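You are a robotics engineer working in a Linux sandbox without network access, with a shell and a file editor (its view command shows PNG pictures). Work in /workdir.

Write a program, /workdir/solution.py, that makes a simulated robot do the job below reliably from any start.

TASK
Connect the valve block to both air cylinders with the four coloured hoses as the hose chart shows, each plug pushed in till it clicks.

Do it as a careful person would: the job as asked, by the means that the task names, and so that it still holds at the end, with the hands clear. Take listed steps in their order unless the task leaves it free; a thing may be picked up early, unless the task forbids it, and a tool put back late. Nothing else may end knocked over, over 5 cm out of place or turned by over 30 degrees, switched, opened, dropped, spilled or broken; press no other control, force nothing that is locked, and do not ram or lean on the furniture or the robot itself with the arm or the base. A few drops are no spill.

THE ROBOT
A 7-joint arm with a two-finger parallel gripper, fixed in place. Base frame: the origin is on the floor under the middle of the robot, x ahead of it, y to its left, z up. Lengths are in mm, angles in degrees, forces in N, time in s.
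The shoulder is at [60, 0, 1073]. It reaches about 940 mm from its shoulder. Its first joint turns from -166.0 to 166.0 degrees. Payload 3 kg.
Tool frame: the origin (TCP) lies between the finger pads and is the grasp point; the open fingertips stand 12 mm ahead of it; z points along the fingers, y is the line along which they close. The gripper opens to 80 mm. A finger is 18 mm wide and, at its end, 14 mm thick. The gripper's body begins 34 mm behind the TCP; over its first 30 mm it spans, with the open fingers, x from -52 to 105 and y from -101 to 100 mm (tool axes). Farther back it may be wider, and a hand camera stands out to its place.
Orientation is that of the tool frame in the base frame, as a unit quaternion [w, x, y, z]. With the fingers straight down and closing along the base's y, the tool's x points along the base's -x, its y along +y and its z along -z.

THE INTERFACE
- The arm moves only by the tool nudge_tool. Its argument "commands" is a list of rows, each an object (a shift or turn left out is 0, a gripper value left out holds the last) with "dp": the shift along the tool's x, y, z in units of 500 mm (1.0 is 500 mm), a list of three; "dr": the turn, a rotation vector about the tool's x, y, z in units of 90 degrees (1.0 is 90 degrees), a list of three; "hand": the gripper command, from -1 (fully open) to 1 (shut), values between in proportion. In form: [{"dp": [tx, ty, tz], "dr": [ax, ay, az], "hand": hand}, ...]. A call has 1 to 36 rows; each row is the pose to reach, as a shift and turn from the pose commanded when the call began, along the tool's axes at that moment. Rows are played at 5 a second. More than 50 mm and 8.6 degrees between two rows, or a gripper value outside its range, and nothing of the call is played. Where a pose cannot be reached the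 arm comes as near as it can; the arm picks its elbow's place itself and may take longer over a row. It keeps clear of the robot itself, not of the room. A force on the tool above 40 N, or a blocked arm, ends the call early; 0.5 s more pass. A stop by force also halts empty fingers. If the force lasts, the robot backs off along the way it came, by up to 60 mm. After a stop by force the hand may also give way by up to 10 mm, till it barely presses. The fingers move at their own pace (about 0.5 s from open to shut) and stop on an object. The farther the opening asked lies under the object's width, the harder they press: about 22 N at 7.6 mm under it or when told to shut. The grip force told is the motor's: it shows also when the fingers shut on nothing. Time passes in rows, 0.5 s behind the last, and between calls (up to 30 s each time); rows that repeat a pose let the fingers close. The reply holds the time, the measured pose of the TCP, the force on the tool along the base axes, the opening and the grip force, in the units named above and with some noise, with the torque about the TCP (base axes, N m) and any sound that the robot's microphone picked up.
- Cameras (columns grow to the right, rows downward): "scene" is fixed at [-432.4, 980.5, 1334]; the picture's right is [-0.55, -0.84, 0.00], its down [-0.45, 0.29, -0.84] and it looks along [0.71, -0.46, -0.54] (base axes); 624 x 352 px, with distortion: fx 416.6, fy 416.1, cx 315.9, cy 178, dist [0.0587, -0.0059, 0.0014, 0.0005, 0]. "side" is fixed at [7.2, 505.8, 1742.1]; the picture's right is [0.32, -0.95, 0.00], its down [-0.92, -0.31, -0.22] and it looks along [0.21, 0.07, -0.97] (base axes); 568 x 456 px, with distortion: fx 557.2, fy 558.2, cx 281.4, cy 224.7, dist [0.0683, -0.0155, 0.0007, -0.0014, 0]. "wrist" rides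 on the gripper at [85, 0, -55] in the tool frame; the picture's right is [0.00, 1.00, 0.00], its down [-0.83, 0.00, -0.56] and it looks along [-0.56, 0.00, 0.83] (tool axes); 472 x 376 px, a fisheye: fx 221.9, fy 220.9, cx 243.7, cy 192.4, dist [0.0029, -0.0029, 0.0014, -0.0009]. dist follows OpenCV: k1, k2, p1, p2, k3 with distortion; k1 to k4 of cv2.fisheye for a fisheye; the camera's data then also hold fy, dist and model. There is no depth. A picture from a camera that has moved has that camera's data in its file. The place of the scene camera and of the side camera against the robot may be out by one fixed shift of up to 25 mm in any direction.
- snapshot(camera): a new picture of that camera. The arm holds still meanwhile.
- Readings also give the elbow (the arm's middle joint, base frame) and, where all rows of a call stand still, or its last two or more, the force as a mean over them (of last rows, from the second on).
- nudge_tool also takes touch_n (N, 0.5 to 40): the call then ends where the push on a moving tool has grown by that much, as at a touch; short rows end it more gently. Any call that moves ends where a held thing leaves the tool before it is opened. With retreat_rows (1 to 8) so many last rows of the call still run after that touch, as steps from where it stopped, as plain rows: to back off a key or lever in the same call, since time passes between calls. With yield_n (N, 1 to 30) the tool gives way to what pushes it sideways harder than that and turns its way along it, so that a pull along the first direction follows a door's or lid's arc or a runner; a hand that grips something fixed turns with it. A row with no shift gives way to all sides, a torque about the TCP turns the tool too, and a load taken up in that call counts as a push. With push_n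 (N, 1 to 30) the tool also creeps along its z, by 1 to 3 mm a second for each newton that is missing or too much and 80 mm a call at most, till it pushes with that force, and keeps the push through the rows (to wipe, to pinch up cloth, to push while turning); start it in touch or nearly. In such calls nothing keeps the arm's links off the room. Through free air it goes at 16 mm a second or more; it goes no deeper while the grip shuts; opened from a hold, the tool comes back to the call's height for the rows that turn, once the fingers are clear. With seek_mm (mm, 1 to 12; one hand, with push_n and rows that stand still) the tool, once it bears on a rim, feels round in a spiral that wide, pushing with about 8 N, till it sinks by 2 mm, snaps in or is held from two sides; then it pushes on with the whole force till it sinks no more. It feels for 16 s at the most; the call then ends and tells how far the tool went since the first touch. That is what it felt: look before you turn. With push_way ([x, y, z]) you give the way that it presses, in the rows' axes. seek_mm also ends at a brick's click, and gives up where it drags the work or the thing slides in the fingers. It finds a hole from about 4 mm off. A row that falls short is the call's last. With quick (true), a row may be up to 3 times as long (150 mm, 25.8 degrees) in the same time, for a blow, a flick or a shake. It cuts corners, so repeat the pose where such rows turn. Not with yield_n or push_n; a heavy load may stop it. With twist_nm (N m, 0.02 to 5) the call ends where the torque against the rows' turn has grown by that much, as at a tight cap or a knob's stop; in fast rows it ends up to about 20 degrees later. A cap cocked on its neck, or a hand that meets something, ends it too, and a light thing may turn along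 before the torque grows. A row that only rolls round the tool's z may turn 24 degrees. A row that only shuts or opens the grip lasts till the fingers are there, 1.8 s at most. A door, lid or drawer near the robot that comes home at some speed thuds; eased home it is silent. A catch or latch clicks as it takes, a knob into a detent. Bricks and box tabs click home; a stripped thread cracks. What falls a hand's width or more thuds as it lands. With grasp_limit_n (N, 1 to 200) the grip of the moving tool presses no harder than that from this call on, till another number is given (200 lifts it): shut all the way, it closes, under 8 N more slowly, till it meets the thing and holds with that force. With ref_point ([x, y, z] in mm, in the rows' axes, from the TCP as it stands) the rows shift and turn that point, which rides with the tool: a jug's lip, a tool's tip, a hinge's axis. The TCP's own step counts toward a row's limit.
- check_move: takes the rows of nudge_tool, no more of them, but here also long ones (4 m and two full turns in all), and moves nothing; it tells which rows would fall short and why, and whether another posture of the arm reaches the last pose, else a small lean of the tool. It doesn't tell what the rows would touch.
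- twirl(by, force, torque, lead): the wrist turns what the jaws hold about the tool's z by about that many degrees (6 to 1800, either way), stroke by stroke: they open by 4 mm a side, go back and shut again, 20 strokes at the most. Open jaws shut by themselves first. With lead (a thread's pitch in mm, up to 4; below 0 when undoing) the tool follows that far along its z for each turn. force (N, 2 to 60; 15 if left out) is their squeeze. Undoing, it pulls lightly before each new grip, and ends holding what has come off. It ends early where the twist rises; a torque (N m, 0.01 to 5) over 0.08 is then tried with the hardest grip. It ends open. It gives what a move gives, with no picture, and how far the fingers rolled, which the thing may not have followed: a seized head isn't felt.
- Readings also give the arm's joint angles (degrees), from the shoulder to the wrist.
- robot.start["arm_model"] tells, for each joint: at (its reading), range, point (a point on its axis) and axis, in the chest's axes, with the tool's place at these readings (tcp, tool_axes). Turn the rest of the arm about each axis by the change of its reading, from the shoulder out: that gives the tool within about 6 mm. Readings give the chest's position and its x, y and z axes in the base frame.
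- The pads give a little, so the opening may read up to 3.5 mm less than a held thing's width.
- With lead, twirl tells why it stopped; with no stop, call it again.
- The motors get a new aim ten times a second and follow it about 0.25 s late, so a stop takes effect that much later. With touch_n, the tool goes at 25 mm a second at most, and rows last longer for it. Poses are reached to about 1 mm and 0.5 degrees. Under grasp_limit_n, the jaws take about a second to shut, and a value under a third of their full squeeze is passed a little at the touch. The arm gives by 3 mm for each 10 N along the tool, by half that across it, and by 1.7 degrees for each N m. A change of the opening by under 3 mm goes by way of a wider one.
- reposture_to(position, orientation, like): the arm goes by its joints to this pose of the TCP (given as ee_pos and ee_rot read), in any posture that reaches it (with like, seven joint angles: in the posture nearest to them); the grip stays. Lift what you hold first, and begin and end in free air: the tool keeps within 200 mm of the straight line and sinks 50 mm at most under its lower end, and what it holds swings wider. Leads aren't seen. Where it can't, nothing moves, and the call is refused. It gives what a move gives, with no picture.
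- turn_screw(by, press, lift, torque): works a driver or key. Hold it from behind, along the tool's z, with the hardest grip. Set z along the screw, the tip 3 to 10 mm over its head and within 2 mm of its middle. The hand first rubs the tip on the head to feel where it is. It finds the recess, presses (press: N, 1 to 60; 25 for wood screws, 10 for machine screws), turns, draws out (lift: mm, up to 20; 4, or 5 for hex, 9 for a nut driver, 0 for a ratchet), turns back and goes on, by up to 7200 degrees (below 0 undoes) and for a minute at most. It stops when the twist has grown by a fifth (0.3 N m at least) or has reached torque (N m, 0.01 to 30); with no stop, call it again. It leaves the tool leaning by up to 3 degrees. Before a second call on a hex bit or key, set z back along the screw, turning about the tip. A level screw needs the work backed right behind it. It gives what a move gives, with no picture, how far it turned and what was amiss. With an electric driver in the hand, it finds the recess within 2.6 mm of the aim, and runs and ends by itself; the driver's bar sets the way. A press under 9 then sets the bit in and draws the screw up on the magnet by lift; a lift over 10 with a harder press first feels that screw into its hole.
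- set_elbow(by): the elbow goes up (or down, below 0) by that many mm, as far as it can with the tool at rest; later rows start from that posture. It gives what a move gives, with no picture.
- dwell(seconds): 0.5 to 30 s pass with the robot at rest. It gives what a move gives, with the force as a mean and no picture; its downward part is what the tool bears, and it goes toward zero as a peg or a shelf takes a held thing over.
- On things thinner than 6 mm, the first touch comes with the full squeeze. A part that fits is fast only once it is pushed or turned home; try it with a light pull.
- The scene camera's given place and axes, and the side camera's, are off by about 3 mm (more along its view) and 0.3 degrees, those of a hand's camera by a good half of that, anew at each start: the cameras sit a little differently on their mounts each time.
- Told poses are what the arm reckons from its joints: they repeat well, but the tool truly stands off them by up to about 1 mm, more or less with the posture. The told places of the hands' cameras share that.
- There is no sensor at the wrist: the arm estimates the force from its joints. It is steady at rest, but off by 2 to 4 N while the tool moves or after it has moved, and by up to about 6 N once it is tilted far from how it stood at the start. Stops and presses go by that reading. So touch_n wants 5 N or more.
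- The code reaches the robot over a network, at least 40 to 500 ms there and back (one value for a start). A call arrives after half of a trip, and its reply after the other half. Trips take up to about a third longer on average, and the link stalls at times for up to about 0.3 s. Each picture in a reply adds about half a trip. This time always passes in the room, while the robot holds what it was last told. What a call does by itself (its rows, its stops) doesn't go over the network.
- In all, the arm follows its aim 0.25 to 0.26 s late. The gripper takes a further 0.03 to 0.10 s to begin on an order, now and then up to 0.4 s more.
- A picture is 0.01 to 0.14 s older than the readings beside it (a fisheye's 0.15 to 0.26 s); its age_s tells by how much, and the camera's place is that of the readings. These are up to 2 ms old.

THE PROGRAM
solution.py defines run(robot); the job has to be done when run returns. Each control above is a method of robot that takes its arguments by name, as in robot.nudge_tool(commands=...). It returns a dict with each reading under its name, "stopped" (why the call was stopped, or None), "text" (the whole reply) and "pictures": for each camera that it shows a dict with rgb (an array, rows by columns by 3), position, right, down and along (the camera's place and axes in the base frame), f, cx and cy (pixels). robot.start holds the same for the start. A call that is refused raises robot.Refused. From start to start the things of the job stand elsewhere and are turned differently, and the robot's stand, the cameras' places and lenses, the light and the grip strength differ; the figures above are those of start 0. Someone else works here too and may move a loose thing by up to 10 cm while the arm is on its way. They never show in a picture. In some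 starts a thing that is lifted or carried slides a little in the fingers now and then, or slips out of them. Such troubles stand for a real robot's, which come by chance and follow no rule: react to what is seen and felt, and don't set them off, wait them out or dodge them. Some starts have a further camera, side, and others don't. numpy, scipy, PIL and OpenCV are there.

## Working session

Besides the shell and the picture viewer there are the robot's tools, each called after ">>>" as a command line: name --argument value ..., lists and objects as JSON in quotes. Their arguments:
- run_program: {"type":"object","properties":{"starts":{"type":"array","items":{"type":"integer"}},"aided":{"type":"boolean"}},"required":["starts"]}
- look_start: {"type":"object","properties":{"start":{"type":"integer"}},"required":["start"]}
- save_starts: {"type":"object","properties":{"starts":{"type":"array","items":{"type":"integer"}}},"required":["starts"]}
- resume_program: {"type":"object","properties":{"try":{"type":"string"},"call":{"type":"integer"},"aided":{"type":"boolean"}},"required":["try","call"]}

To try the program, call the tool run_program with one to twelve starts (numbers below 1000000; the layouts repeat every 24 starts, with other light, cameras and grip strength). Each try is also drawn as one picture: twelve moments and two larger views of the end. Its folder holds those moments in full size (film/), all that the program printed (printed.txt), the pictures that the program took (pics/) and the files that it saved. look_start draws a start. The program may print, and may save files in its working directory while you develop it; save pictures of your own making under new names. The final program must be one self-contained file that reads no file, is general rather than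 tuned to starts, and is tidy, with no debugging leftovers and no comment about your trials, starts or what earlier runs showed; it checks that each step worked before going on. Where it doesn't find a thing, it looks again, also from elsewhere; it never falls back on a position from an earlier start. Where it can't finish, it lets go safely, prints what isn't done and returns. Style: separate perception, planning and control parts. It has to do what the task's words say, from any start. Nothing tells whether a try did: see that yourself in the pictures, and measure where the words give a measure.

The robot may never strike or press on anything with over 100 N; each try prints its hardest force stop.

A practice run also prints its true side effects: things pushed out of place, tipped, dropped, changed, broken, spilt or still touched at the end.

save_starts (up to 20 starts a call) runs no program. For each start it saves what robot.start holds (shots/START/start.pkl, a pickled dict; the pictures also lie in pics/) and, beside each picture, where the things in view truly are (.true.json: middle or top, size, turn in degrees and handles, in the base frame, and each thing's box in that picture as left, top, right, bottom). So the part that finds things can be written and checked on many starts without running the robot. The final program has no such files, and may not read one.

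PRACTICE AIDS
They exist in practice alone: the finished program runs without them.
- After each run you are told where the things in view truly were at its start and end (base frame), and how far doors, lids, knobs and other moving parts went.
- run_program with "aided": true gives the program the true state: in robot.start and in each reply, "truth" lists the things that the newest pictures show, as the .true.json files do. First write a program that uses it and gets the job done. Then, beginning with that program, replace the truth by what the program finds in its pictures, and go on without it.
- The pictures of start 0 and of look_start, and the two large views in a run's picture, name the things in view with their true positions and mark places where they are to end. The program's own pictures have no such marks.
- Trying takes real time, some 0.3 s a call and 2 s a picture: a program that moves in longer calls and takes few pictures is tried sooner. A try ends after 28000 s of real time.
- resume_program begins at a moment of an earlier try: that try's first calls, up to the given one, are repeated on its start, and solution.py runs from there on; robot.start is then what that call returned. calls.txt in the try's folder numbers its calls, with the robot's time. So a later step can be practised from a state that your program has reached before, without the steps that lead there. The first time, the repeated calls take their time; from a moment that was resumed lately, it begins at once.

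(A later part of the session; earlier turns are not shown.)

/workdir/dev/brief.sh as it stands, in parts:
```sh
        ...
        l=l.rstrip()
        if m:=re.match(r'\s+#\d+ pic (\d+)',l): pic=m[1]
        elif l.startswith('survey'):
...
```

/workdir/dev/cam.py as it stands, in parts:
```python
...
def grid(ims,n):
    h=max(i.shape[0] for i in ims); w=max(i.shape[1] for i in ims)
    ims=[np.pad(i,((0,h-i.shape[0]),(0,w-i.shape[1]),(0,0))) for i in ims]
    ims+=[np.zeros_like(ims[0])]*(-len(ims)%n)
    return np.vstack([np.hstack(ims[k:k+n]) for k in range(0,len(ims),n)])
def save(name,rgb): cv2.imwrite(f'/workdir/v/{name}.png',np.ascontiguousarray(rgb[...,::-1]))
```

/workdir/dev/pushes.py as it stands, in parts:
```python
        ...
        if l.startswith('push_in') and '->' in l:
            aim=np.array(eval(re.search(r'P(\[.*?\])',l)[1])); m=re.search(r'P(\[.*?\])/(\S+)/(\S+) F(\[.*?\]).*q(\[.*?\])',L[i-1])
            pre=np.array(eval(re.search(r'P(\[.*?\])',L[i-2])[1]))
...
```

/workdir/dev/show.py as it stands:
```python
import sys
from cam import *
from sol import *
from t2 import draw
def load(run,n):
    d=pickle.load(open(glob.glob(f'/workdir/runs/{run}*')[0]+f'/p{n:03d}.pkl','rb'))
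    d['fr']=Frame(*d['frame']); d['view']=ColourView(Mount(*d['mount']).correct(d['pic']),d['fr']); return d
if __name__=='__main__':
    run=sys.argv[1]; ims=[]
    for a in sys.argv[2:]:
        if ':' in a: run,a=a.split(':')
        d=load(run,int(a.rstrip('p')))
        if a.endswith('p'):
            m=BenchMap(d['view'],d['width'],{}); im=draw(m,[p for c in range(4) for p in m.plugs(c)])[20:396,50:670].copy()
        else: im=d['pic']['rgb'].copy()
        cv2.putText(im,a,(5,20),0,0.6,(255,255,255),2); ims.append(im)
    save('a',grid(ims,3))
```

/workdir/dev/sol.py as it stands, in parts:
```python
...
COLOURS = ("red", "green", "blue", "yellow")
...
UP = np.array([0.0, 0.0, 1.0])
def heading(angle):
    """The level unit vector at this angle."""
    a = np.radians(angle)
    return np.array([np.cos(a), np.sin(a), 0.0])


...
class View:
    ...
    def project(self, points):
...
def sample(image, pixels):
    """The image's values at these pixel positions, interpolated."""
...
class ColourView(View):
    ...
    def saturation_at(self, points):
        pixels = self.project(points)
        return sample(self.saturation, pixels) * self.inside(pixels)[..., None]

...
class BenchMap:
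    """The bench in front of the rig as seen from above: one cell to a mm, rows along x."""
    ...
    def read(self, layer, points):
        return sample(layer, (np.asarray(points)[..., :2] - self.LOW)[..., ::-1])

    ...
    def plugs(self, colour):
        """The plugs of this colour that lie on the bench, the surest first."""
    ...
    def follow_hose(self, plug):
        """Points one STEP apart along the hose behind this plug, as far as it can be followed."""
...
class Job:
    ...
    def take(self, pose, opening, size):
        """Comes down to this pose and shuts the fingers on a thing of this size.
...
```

```bash
cd /workdir; dev/brief.sh 027_start140 | sed 's/ \[repos\]/ R/g' | cut -c1-2200; grep -n -i "thud" runs/027_start140/log.txt | cut -c1-200
```

```text
== 027_start140
rig [379.5, 564.9, 739.9] 45.00 mount [1.2, 2.1, -2.1] [0.06 0
 R R | p5 0in !! a finger came down on something Yhold196@-261,-85/-101c13 | p7 0in !! a finger came down on something Rhold156@-259,82/-122c31 | p9 0in !! a finger came down on something Yhold180@-263,-100/-76c18 | p11 0in !! a finger came down on something Rhold136@-245,94/34c38 | p13 0in Bhold56@-137,-122/-2c68 to-53,240/-90 THUD | p17 0in Yhold176@-263,-113/-68c19 to-68,245/-90 | p21 0in yellow[-122,207]/8 h49.8 h49.9 IN | p27 1in yellow[-97,264]/47 h50.4 h49.8 IN | p33 2in !! a finger came down on something Rhold160@-260,78/-117c28 | p37 2in !! a finger came down on something Rhold140@-249,91/38c36 | p41 2in Ghold368@-113,111/-3c81 to-53,-100/-90 THUD !! a move ended early (out of reach) | p45 2in Rhold196@-267,49/-72c12 to-53,-120/-90 R | p49 2in red[-89,-57]/3 h49.8 h50.1 IN | p55 3in red[-81,-168]/-21 h49.7 h51.0 IN | p61 4in !! the fingers can't get at the green hose | p64 4in !! the fingers can't get at the blue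 hose R | p67 4in !! the fingers can't get at the green hose | p70 4in !! the fingers can't get at the blue hose R | p73 4in !! the fingers can't get at the green hose | p76 4in !! the fingers can't get at the blue hose | p79 4in !! the fingers can't get at the green hose | p82 4in !! the fingers can't get at the blue hose | p85 4in !! the fingers can't get at the green hose | p88 4in !! the fingers can't get at the blue hose | p91 4in !! the fingers can't get at the green hose | p94 4in !! the fingers can't get at the blue hose | p97 4in !! the fingers can't get at the green hose R | p100 4in !! the fingers can't get at the blue hose | p103 4in !! the fingers can't get at the green hose | p106 4in !! the fingers can't get at the blue hose | p109 4in !! the fingers can't get at the green hose | p112 4in !! the fingers can't get at the blue hose | p115 4in !! the fingers can't get at the green hose | p118 4in !! the fingers can't get at the blue hose | p121 4in !! the fingers can't get at the green hose | p124 4in !! the fingers can't get at the blue hose | p127 4in !! the fingers can't get at the green hose R | p130 4in !! the fingers can't get at the blue hose | p133 4in !! the fingers can't get at the green hose | p136 4in !! the fingers can't
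100:  #86 t147 nudge 14 P[-192.2, -0.2, 243.7]/0/12 F[-1, -1, 0] w24.3 q[-43, 29, 110, 145, -49, 44, -123] thud, thud 
238:  #211 t342 nudge 3 P[-357.0, -100.1, 14.5]/-90/-0 F[1, 0, -1] w19.0 q[23, 20, 18, 161, -91, 6, -5] thud, thud 
```

```bash
cd /workdir/dev; python3 show.py 027_start140 5p 6 8 10 12 13p 14 15 33p 34 41p 44; sed -n 88,100p ../runs/027_start140/log.txt | cut -c1-160; sed -n 230,240p ../runs/027_start140/log.txt | cut -c1-160; grep -B3 "came down" ../runs/027_start140/log.txt | grep -E "^take\(|stopped" | cut -c1-130
```

```text
  #78 t121 nudge 3 P[-137.1, -124.1, 28.7]/-1/-0 F[1, -1, 1] w12.9 q[-8, 45, 52, 131, -66, 37, -129]  
  #79 t123 nudge 8 P[-136.6, -124.6, 13.0]/-1/-0 F[1, -1, -1] w12.9 q[-6, 46, 49, 130, -68, 36, -128]  
  #80 t125 nudge 3 P[-136.8, -124.5, 13.0]/-1/0 F[2, -1, -1] w2.7 q[-6, 46, 49, 130, -68, 36, -127]  
take([P[-137.0, -124.4, 13.0]/-2/0 13.00 4.00]) -> -0.00
take_hold([H56@P[-137.0, -122.9, 13.0]/-2/0c68 2]) -> -0.00
carry to P[-53.0, 240.0, 376.0]/-90/0 P[-339.5, 240.0, 13.0]/-90/0
  #81 t132 nudge 36 P[-168.4, 216.7, 422.8]/-85/-0 F[0, -1, 0] w2.3 q[-51, -10, 132, 96, 8, 78, -60]  
  #82 t139 nudge 31 P[-339.0, 241.9, 26.0]/-90/0 F[2, 0, 1] w2.3 q[-41, -35, 147, 131, 45, 26, -66]  
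  #83 t141 nudge 5 P[-338.7, 240.1, 14.8]/-90/-0 F[1, -1, 0] w2.3 q[-40, -37, 146, 130, 51, 26, -70]  
  #84 t142 nudge 3 P[-338.9, 240.1, 14.8]/-90/-0 F[1, 0, 1] w19.4 q[-40, -37, 146, 130, 51, 26, -70]  
  #85 t144 nudge 4 P[-338.7, 240.5, 119.6]/-90/-0 F[0, -1, -1] w19.4 q[-25, -23, 128, 135, 34, 34, -58]  
lay_out([2]) -> None
  #86 t147 nudge 14 P[-192.2, -0.2, 243.7]/0/12 F[-1, -1, 0] w24.3 q[-43, 29, 110, 145, -49, 44, -123] thud, thud 
  #206 t324 nudge 8 P[-113.6, 110.3, 12.8]/-3/0 F[1, -2, 0] w12.5 q[40, 45, 32, 114, -44, 34, -120]  
  #207 t325 nudge 3 P[-113.6, 110.1, 12.8]/-3/-0 F[2, -1, 1] w2.3 q[40, 45, 32, 114, -43, 33, -120]  
take([P[-113.3, 110.5, 13.0]/-3/0 13.00 4.00]) -> -0.20
take_hold([H368@P[-113.3, 111.0, 13.0]/-3/0c81 1]) -> -0.20
carry to P[-53.0, -100.0, 410.0]/-90/0 P[-356.5, -100.0, 13.0]/-90/0
  #208 t333 nudge 36 P[-132.8, -99.0, 449.2]/-90/0 F[-2, -2, 0] w2.3 q[-5, -20, 51, 114, 16, 79, -94]  
  #209 t340 nudge 30 P[-356.1, -100.3, 26.0]/-90/0 F[1, -1, 0] w2.3 q[21, 16, 20, 164, -82, 6, -13]  
  #210 t341 nudge 5 P[-356.5, -99.9, 14.6]/-90/0 F[-1, -1, 1] w2.3 q[23, 20, 18, 161, -93, 6, -2]  
  #211 t342 nudge 3 P[-357.0, -100.1, 14.5]/-90/-0 F[1, 0, -1] w19.0 q[23, 20, 18, 161, -91, 6, -5] thud, thud 
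  #212 t344 nudge 4 P[-356.3, -100.5, 49.3]/-90/-0 F[-1, -2, -3] w19.0 q[10, 9, 33, 170, -59, 6, -33]  
lay_out([1]) !! a move ended early (out of reach)
  #30 t50 nudge 9 P[-256.5, -87.1, 16.2]/-93/-0 F[-1, 0, 1] w12.9 q[9, 28, 35, 150, -68, 16, -24]  stopped in row 9: the force on 
take([P[-256.9, -86.4, 13.0]/-93/0 13.00 4.00]) !! a finger came down on something
  #43 t70 nudge 8 P[-254.9, 79.5, 16.1]/-118/0 F[0, -3, 4] w12.9 q[38, 31, 32, 140, -53, 21, 10]  stopped in row 8: the force on t
take([P[-255.1, 79.5, 13.0]/-118/0 13.00 4.00]) !! a finger came down on something
  #55 t91 nudge 9 P[-256.1, -99.2, 15.8]/-68/0 F[0, 0, 2] w12.9 q[0, 31, 42, 150, -73, 21, -48]  stopped in row 9: the force on th
take([P[-256.8, -99.3, 13.0]/-68/0 13.00 4.00]) !! a finger came down on something
  #67 t108 nudge 8 P[-243.7, 92.5, 16.1]/30/0 F[-2, 0, 1] w12.9 q[19, 45, 52, 135, -72, 36, -126]  stopped in row 8: the force on 
take([P[-243.6, 92.3, 13.0]/30/0 13.00 4.00]) !! a finger came down on something
  #170 t276 nudge 9 P[-256.3, 76.0, 16.5]/-113/0 F[0, -2, 3] w12.5 q[-58, -32, 147, 140, 54, 21, -72]  stopped in row 9: the force
take([P[-256.4, 75.8, 13.0]/-113/0 13.00 4.00]) !! a finger came down on something
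  #188 t301 nudge 9 P[-247.6, 89.4, 16.1]/38/0 F[-1, -1, 2] w12.5 q[22, 42, 48, 136, -68, 32, -137]  stopped in row 9: the force o
take([P[-247.5, 89.1, 13.0]/38/0 13.00 4.00]) !! a finger came down on something
```

View /workdir/v/a.png

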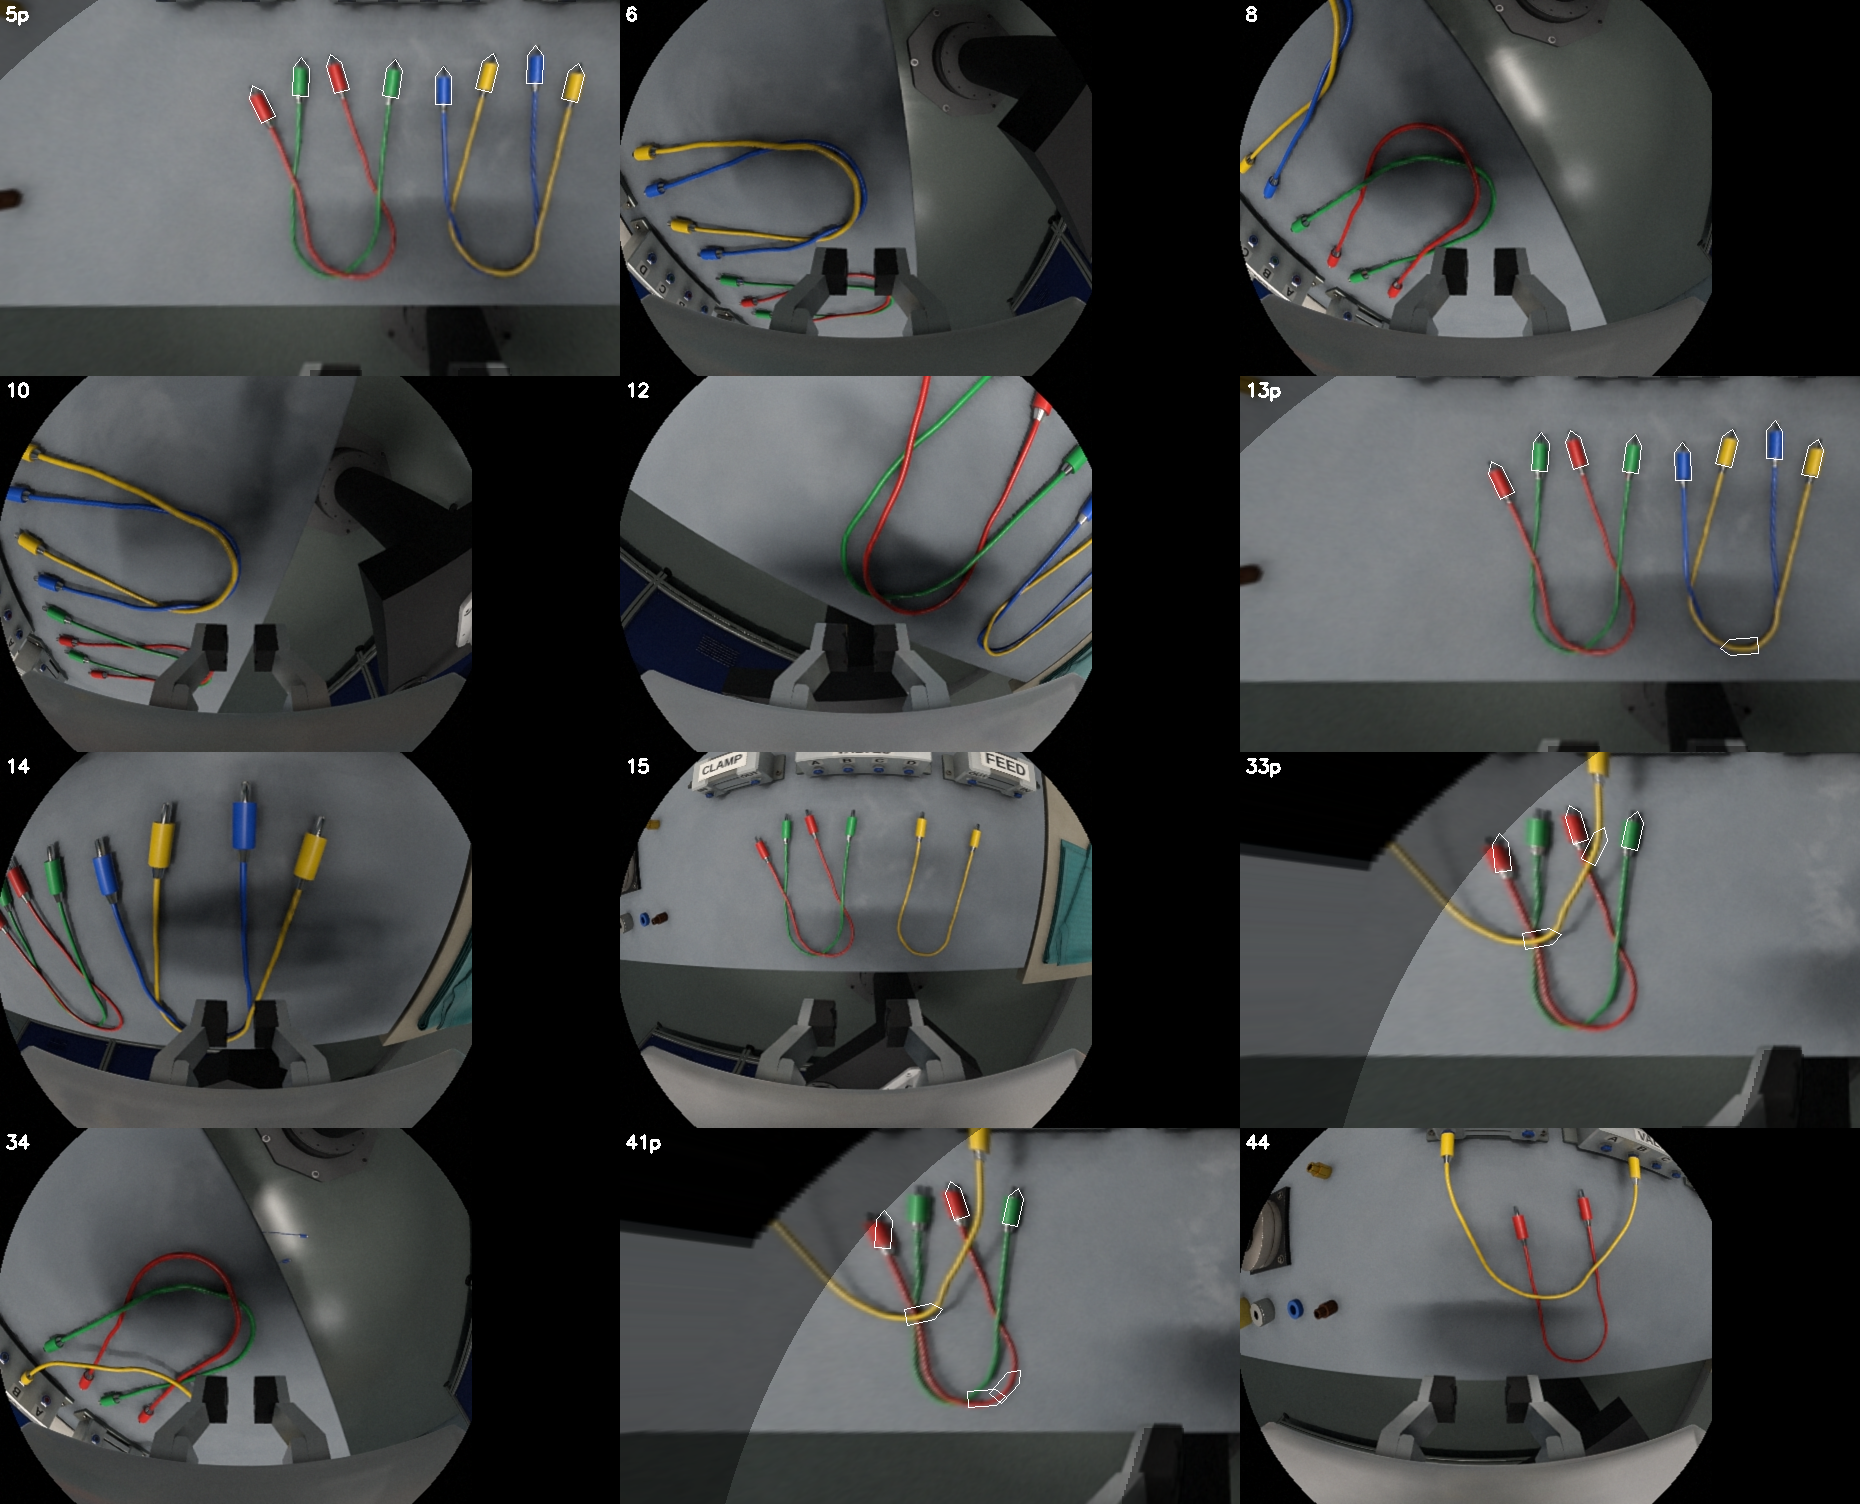

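```bash
cd /workdir/dev; cat > t17.py <<'P'
from show import *
import re
ims=[]
for run in sorted(glob.glob('/workdir/runs/02[57]_*')):
    L=open(run+'/log.txt').read().split('\n'); pic=0
    for i,l in enumerate(L):
        if m:=re.match(r'\s+#\d+ pic (\d+)',l): pic=int(m[1])
        if l.startswith('take(') and 'came down' in l:
            m=re.search(r'P(\[.*?\])/(\S+)/',l); p=np.array(eval(m[1])); yaw=float(m[2])
            z=re.search(r'P\[.*?, .*?, (.*?)\]',L[i-1])[1]
            d=load(run.split('/')[-1],pic); v=d['view']
            g=np.indices((280,280)).transpose(1,2,0)/4.-35
            pts=np.r_[p[:2],2.]-g[...,:1]*heading(yaw)-g[...,1:]*heading(yaw+90)
            im=sample(v.rgb,v.project(pts)).copy()
            for s in (-1,1): cv2.rectangle(im,(int(140+s*26),140-36),(int(140+s*82),140+36),(255,255,255),1)
            cv2.putText(im,f'{run[-9:]} p{pic} z{z}',(3,14),0,.45,(255,255,255),1); ims.append(im)
save('a',grid(ims,6))
P
python3 t17.py
```

```text
(no output)
```

View /workdir/v/a.png

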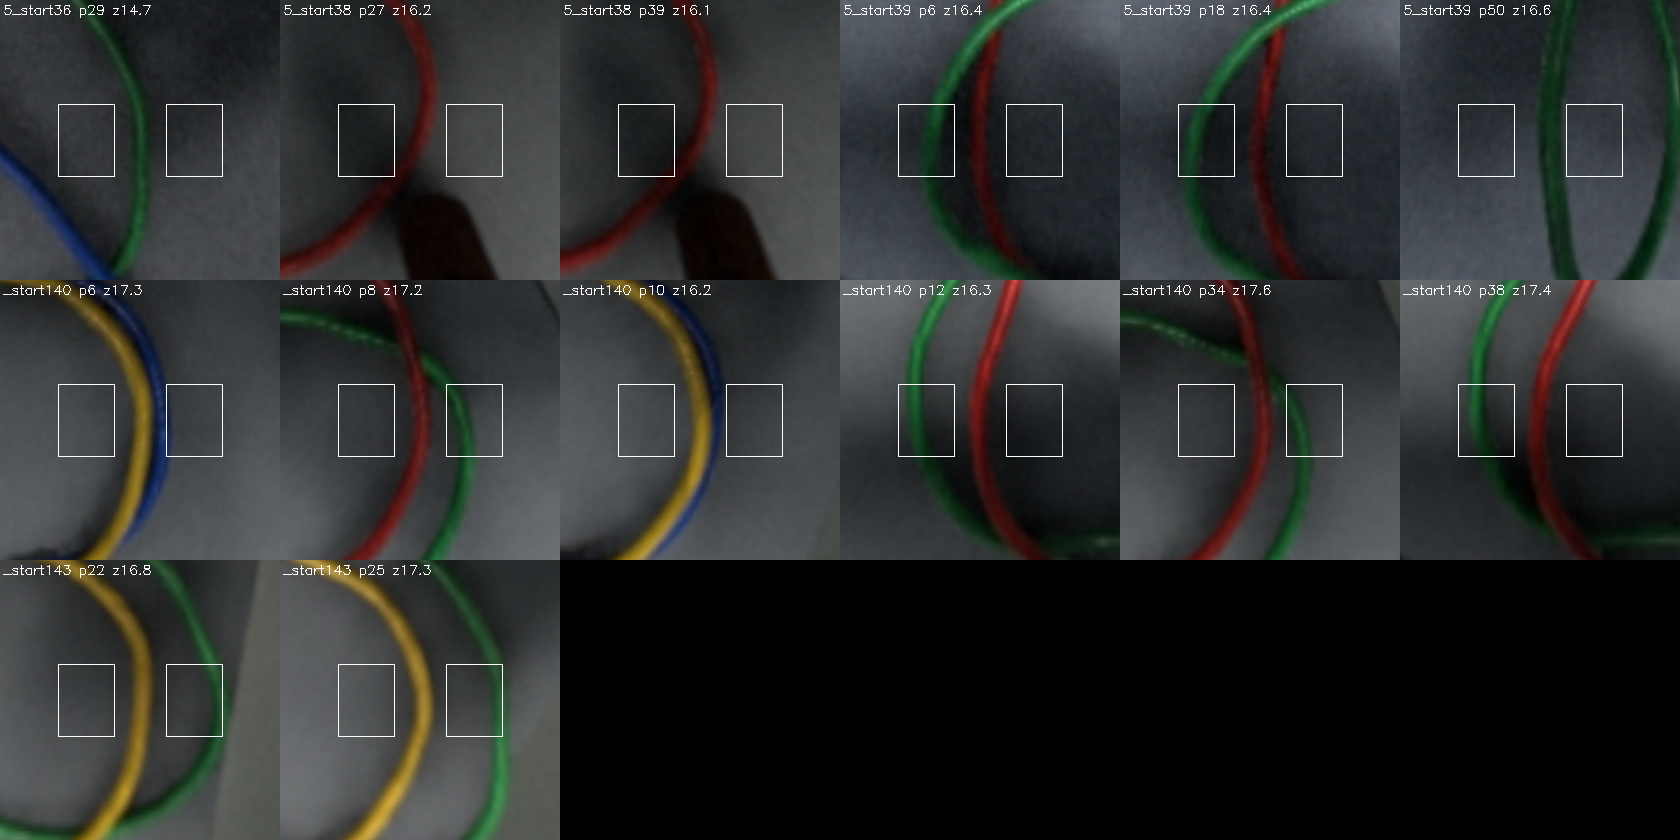

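```bash
cd /workdir/dev; cat > t18.py <<'P'
from show import *
from multiprocessing import Pool
def one(run):
    d=load(run.split('/')[-1],5); v=d['view']; b=BenchMap(v,d['width'],{}); out=[]; paths=[]
    for c in range(4):
        P=[b.follow_hose(p) for p in b.plugs(c)[:2]]; paths+=P
        s=v.saturation_at(np.vstack(P)+2*UP)
        out.append(f"{COLOURS[c][0]} {np.percentile(s[:,c],15):.2f} {np.median(s[:,c]):.2f} x{np.percentile(np.delete(s,c,1).max(1),70):.2f} n{[len(p) for p in P]}")
    m=np.ones(b.SIZE,np.uint8)
    for p in np.vstack(paths): m[tuple(np.clip((p[:2]-b.LOW).astype(int),0,np.array(b.SIZE)-1))]=0
    far=cv2.distanceTransform(m,cv2.DIST_L2,5)>55; far[:115]=0; far[380:]=0; far[:,:90]=0; far[:,740:]=0
    cells=np.argwhere(far)[::3]+b.LOW
    s=v.saturation_at(np.c_[cells,np.full(len(cells),4)])
    return run[-9:]+' '+' | '.join(out)+f' bg {np.percentile(s,99.9,axis=0).round(2)}'
print('\n'.join(Pool(4).map(one,sorted(glob.glob('/workdir/runs/02[57]_*')))))
P
OMP_NUM_THREADS=1 timeout 550 python3 t18.py
```

```text
5_start24 r 0.42 0.48 x0.01 n[98, 98] | g 0.25 0.30 x0.00 n[98, 97] | b 0.40 0.47 x0.00 n[97, 97] | y 0.44 0.48 x0.06 n[98, 98] bg [0.01 0.01 0.03 0.01]
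5_start26 r 0.50 0.56 x0.02 n[98, 98] | g 0.23 0.29 x0.00 n[97, 97] | b 0.41 0.46 x0.00 n[98, 98] | y 0.39 0.43 x0.06 n[98, 98] bg [0.01 0.01 0.03 0.01]
5_start33 r 0.36 0.47 x0.03 n[96, 98] | g 0.25 0.27 x0.00 n[97, 98] | b 0.39 0.45 x0.00 n[97, 97] | y 0.35 0.39 x0.07 n[98, 98] bg [0.01 0.01 0.02 0.01]
5_start36 r 0.51 0.57 x0.01 n[98, 96] | g 0.25 0.29 x0.00 n[97, 97] | b 0.39 0.43 x0.00 n[97, 97] | y 0.40 0.46 x0.07 n[98, 98] bg [0.02 0.02 0.04 0.02]
5_start37 r 0.28 0.36 x0.01 n[98, 98] | g 0.20 0.25 x0.00 n[97, 97] | b 0.35 0.39 x0.00 n[97, 98] | y 0.35 0.38 x0.07 n[98, 98] bg [0.01 0.01 0.04 0.01]
5_start38 r 0.37 0.42 x0.00 n[96, 96] | g 0.30 0.36 x0.00 n[98, 98] | b 0.34 0.43 x0.00 n[98, 98] | y 0.40 0.46 x0.07 n[97, 97] bg [0.01 0.01 0.03 0.01]
5_start39 r 0.39 0.48 x0.01 n[98, 98] | g 0.23 0.29 x0.00 n[97, 97] | b 0.31 0.43 x0.00 n[97, 97] | y 0.42 0.46 x0.06 n[98, 98] bg [0.02 0.02 0.03 0.01]
5_start40 r 0.36 0.44 x0.00 n[97, 97] | g 0.26 0.29 x0.00 n[98, 98] | b 0.39 0.43 x0.00 n[98, 98] | y 0.38 0.43 x0.05 n[97, 97] bg [0.01 0.01 0.03 0.01]
_start126 r 0.42 0.55 x0.00 n[97, 97] | g 0.28 0.32 x0.00 n[97, 97] | b 0.42 0.46 x0.00 n[98, 98] | y 0.39 0.42 x0.05 n[98, 98] bg [0.02 0.   0.02 0.02]
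_start127 r 0.51 0.58 x0.01 n[97, 97] | g 0.25 0.29 x0.00 n[97, 97] | b 0.42 0.46 x0.00 n[97, 98] | y 0.40 0.44 x0.06 n[98, 98] bg [0.01 0.02 0.03 0.01]
_start130 r 0.57 0.65 x0.03 n[98, 98] | g 0.17 0.31 x0.00 n[96, 53] | b 0.40 0.45 x0.00 n[98, 98] | y 0.45 0.47 x0.06 n[98, 98] bg [0.02 0.02 0.04 0.02]
_start132 r 0.50 0.61 x0.01 n[98, 98] | g 0.27 0.29 x0.00 n[97, 97] | b 0.40 0.45 x0.00 n[97, 97] | y 0.42 0.46 x0.04 n[98, 96] bg [0.01 0.01 0.03 0.01]
_start134 r 0.35 0.43 x0.00 n[96, 96] | g 0.31 0.37 x0.00 n[97, 98] | b 0.34 0.40 x0.00 n[98, 98] | y 0.41 0.47 x0.06 n[98, 98] bg [0.01 0.01 0.02 0.01]
_start137 r 0.45 0.50 x0.00 n[98, 98] | g 0.30 0.35 x0.00 n[97, 97] | b 0.37 0.45 x0.00 n[98, 98] | y 0.40 0.47 x0.04 n[98, 98] bg [0.01 0.01 0.03 0.01]
_start138 r 0.43 0.50 x0.00 n[98, 98] | g 0.25 0.29 x0.00 n[89, 98] | b 0.36 0.43 x0.00 n[98, 98] | y 0.38 0.43 x0.05 n[98, 98] bg [0.02 0.01 0.03 0.01]
_start139 r 0.41 0.54 x0.00 n[96, 96] | g 0.28 0.32 x0.00 n[98, 98] | b 0.41 0.45 x0.00 n[97, 97] | y 0.42 0.48 x0.06 n[98, 97] bg [0.01 0.01 0.04 0.01]
_start140 r 0.48 0.53 x0.01 n[98, 98] | g 0.20 0.29 x0.00 n[97, 97] | b 0.00 0.36 x0.11 n[97, 98] | y 0.38 0.44 x0.06 n[98, 98] bg [0.01 0.01 0.03 0.01]
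_start141 r 0.45 0.50 x0.00 n[98, 98] | g 0.26 0.29 x0.00 n[98, 98] | b 0.40 0.46 x0.00 n[98, 98] | y 0.45 0.54 x0.07 n[98, 98] bg [0.02 0.01 0.03 0.01]
_start142 r 0.33 0.41 x0.00 n[98, 97] | g 0.23 0.28 x0.00 n[98, 98] | b 0.37 0.40 x0.00 n[97, 97] | y 0.37 0.43 x0.09 n[98, 98] bg [0.01 0.02 0.04 0.01]
_start143 r 0.30 0.39 x0.00 n[96, 96] | g 0.21 0.25 x0.00 n[96, 96] | b 0.35 0.39 x0.00 n[98, 98] | y 0.36 0.41 x0.06 n[98, 97] bg [0.01 0.01 0.03 0.01]
```

```bash
cd /workdir; ls; ls runs | tail -20; wc -l src/*; cat dev/build.sh; cat src/a_head.py
```

```text
dev
pics
runs
shots
solution.py
src
src_v1
src_v2
start0
v
025_start26
025_start33
025_start36
025_start37
025_start38
025_start39
025_start40
026_start36
027_start126
027_start127
027_start130
027_start132
027_start134
027_start137
027_start138
027_start139
027_start140
027_start141
027_start142
027_start143
  229 src/a_head.py
  202 src/b_rig.py
  162 src/c_plugs.py
  322 src/d_plan.py
  544 src/e_control.py
 1459 total
#!/bin/bash
# sol.py: the clean program; solution.py: with logging unless "final" is given
cat /workdir/src/[a-z]_*.py > /workdir/dev/sol.py
if [ "$1" = final ]; then cp /workdir/dev/sol.py /workdir/solution.py; else cat /workdir/dev/sol.py /workdir/dev/z_debug.py > /workdir/solution.py; fi
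"""Connect the valve block to both air cylinders as the hose chart shows.

Lengths are in mm, angles in degrees. Most of the work is done in the rig frame: its origin is on
the bench under the middle of the row of ports, x points into the ports, y to the left and z up.

Parts: geometry, perception (pictures to poses), planning (poses to moves) and control.
"""
from contextlib import suppress
from dataclasses import dataclass, field, replace
from itertools import islice, takewhile

import cv2
import numpy as np
from scipy import ndimage, optimize
from scipy.spatial.transform import Rotation

# ======================================================================================
# Geometry: sizes of the parts, frames and cameras
# ======================================================================================

COLOURS = ("red", "green", "blue", "yellow")
BLUE = COLOURS.index("blue")
PORT_NAMES = ("CLAMP IN", "CLAMP OUT", "A", "B", "C", "D", "FEED OUT", "FEED IN")
PORT_Y = np.array([224.5, 145.5, 57.0, 19.0, -19.0, -57.0, -145.5, -224.5])
PORTS, VALVE_PORTS = range(8), (2, 3, 4, 5)
PORT_Z = 36.0
COLLAR_RADIUS, COLLAR_LENGTH = 6.5, 4.5

# A plug, along its axis from the middle of its coloured sleeve.
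SLEEVE_RADIUS, SLEEVE_HALF, PLUG_TIP, PLUG_TAIL = 6.5, 14.0, 24.0, -22.0
HOSE_LENGTH, HOSE_RADIUS = 390.0, 2.0  # from tail to tail

USUAL_BENCH_HEIGHT = 740.0  # a first guess only: the height is then seen and felt
BENCH_FRONT, BENCH_RIGHT = -290.0, -300.0

# The rig as boxes (low corner, high corner).
VALVE_BODY = ((9, -78, 0), (69, 78, 68))
SOLENOIDS = (((30, 8, 68), (66, 68, 88)), ((30, -68, 68), (66, -8, 88)))
COILS = (((34, 22, 88), (62, 54, 112)), ((34, -54, 88), (62, -22, 112)))
CYLINDERS = (((9, 130, 0), (55, 240, 64)), ((9, -240, 0), (55, -130, 64)))
RIG_BOXES = np.array((VALVE_BODY,) + SOLENOIDS + COILS + CYLINDERS, float)
ROD_AND_CHART_BOXES = np.array([((20, -280, 0), (45, 280, 45)), ((65, -400, 0), (300, 400, 280))], float)

# The wrist camera in the tool frame; its axes are the picture's right, down and along.
CAMERA_PLACE = np.array([85.0, 0.0, -55.0])
CAMERA_AXES = np.array([(0.0, 1.0, 0.0), (-0.829, 0.0, -0.559), (-0.559, 0.0, 0.829)])

SHOULDER = np.array([60.0, 0.0, 1073.0])
HAND_LENGTH, WRIST_REACH = 207.0, 785.0  # from the TCP to the wrist, and from there to the shoulder
UP = np.array([0.0, 0.0, 1.0])


def heading(angle):
    """The level unit vector at this angle."""
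    a = np.radians(angle)
    return np.array([np.cos(a), np.sin(a), 0.0])


def unit(v):
    return v / (np.linalg.norm(v) + 1e-9)


def turn_z(angle):
    return Rotation.from_euler("z", angle, degrees=True).as_matrix()


def wrap(angle):
    return (angle + 180.0) % 360.0 - 180.0


def bearing(v):
    return float(np.degrees(np.arctan2(v[1], v[0])))


def lattice(*axes):
    """All combinations of the values on these axes, one to a row."""
    return np.stack(np.meshgrid(*axes, indexing="ij"), -1).reshape(-1, len(axes)).astype(float)


@dataclass
class Frame:
    """An upright frame, given in the robot's base frame."""
    origin: np.ndarray = field(default_factory=lambda: np.zeros(3))
    yaw: float = 0.0

    @property
    def axes(self):
        return turn_z(self.yaw)

    def to_base(self, points):
        return np.asarray(points) @ self.axes.T + self.origin

    def from_base(self, points):
        return (np.asarray(points) - self.origin) @ self.axes


@dataclass
class Pose:
    """A pose of the tool: the camera's side faces yaw, and the fingers lean that way by tilt."""
    position: np.ndarray
    yaw: float = 0.0
    tilt: float = 0.0

    @property
    def axes(self):
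        x = heading(self.yaw) * np.cos(np.radians(self.tilt)) + UP * np.sin(np.radians(self.tilt))
        y = heading(self.yaw - 90)
        return np.column_stack([x, y, np.cross(x, y)])

    def moved(self, ahead=0.0, left=0.0, up=0.0):
        return replace(self, position=self.position + turn_z(self.yaw) @ (ahead, left, up))

    def at_height(self, z):
        return self.moved(up=z - self.position[2])


@dataclass
class Mount:
    """By how much the wrist camera sits off its stated pose, in its own axes."""
    shift: np.ndarray = field(default_factory=lambda: np.zeros(3))
    turn: np.ndarray = field(default_factory=lambda: np.zeros(3))

    SPREAD = np.array([1.5, 1.5, 3.5, 0.2, 0.2, 0.2])

    def correct(self, picture):
        axes = np.array([picture[k] for k in ("right", "down", "along")], float)
        right, down, along = Rotation.from_rotvec(self.turn, degrees=True).as_matrix() @ axes
        return dict(picture, position=picture["position"] + self.shift @ axes, right=right, down=down, along=along)


class View:
    """A picture with its camera, placed in the given frame."""

    def __init__(self, picture, frame=None):
        frame = frame or Frame()
        self.picture = picture
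        self.rgb = np.asarray(picture["rgb"])
        u, _, vt = np.linalg.svd(np.array([picture[k] for k in ("right", "down", "along")], float))
        self.axes = u @ vt @ frame.axes
        self.position = frame.from_base(np.asarray(picture["position"], float))
        self.focal = np.array([picture["f"], picture.get("fy", picture["f"])], float)
        self.centre = np.array([picture["cx"], picture["cy"]], float)
        self.fisheye = picture.get("model") == "fisheye"
        self.dist = np.asarray(picture.get("dist", np.zeros(5)), float)

    def _distort(self, xy):
        x, y = xy[..., 0], xy[..., 1]
        r2, k = np.minimum(x * x + y * y, 3.0), self.dist
        if self.fisheye:
            return xy * (1 + r2 * (k[0] + r2 * (k[1] + r2 * (k[2] + r2 * k[3]))))[..., None]
        gain = 1 + r2 * (k[0] + r2 * (k[1] + r2 * k[4]))
        return np.stack([x * gain + 2 * k[2] * x * y + k[3] * (r2 + 2 * x * x),
                         y * gain + k[2] * (r2 + 2 * y * y) + 2 * k[3] * x * y], -1)

    def project(self, points):
        q = (np.asarray(points, float) - self.position) @ self.axes.T
        if self.fisheye:
            r = np.hypot(q[..., 0], q[..., 1]) + 1e-9
            xy = q[..., :2] * (np.arctan2(r, q[..., 2]) / r)[..., None]
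        else:
            xy = q[..., :2] / np.maximum(q[..., 2:], 1e-3)
        return self._distort(xy) * self.focal + self.centre

    def rays(self, pixels):
        seen = (np.asarray(pixels, float) - self.centre) / self.focal
        xy = seen.copy()
        for _ in range(8):
            xy += seen - self._distort(xy)
        r = np.linalg.norm(xy, axis=-1, keepdims=True) + 1e-9
        angle = r if self.fisheye else np.arctan(r)
        return np.concatenate([xy / r * np.sin(angle), np.cos(angle)], -1) @ self.axes

    def at_height(self, pixels, z):
        d = self.rays(pixels)
        return self.position + d * ((z - self.position[2]) / d[..., 2])[..., None]

    def inside(self, pixels):
        h, w = self.rgb.shape[:2]
        ok = (pixels > 2).all(-1) & (pixels < (w - 3, h - 3)).all(-1)
        if self.fisheye:
            ok &= np.linalg.norm(pixels - self.centre, axis=-1) < 0.48 * w
        return ok


def sample(image, pixels):
    """The image's values at these pixel positions, interpolated."""
    flat = np.asarray(pixels, np.float32).reshape(-1, 2)
    padded = np.resize(flat, (-(-len(flat) // 1024), 1024, 2))
    values = cv2.remap(image, padded, None, cv2.INTER_LINEAR, borderMode=cv2.BORDER_REPLICATE)
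    values = values.reshape((-1,) + image.shape[2:])[:len(flat)]
    return values.reshape(np.shape(pixels)[:-1] + image.shape[2:])


def hidden_by(boxes, eye, points):
    """Which of these points the boxes hide from the eye."""
    d = (eye - points).astype(np.float32)
    d[np.abs(d) < 1e-6] = 1e-6
    hidden = np.zeros(points.shape[:-1], bool)
    for low, high in boxes:
        a, b = (low + 0.5 - points) / d, (high - 0.5 - points) / d
        near, far = np.minimum(a, b).max(-1), np.maximum(a, b).min(-1)
        hidden |= (near < far) & (far > 0) & (near < 1)
    return hidden


def hand_boxes(opening):
    """The hand as boxes in the tool frame: finger ends, finger roots, body, its lug, camera."""
    gap = opening / 2
    left = [((-9, gap, -10), (9, gap + 14, 12)), ((-10, gap + 3, -34), (10, gap + 30, -10))]
    right = [((a[0], -b[1], a[2]), (b[0], -a[1], b[2])) for a, b in left]
    return np.array(left + right + [((-22, -101, -100), (22, 101, -34)), ((-52, -40, -82), (-22, 40, -46)),
                                    ((22, -22, -90), (70, 22, -60)), ((70, -22, -90), (105, 22, -48))], float)


def tool_pose(start, angles):
    """The tool's place and axes in the base frame at these joint angles."""
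    model, chest = start["arm_model"], np.array(start["chest axes"]).T
    place, axes = np.array(model["tcp"]), np.array(model["tool_axes"]).T
    for point, axis, change in reversed(list(zip(model["point"], model["axis"], angles - model["at"]))):
        turn = Rotation.from_rotvec(unit(np.array(axis)) * change, degrees=True).as_matrix()
        place, axes = point + turn @ (place - point), turn @ axes
    return start["chest position"] + chest @ place, chest @ axes


def hidden_by_hand(view, points, opening):
    """Which of these points the fingers and the hand's body hide from the wrist camera."""
    in_tool = (points - view.position) @ view.axes.T @ CAMERA_AXES + CAMERA_PLACE
    return hidden_by(hand_boxes(opening)[:5], CAMERA_PLACE, in_tool)
```

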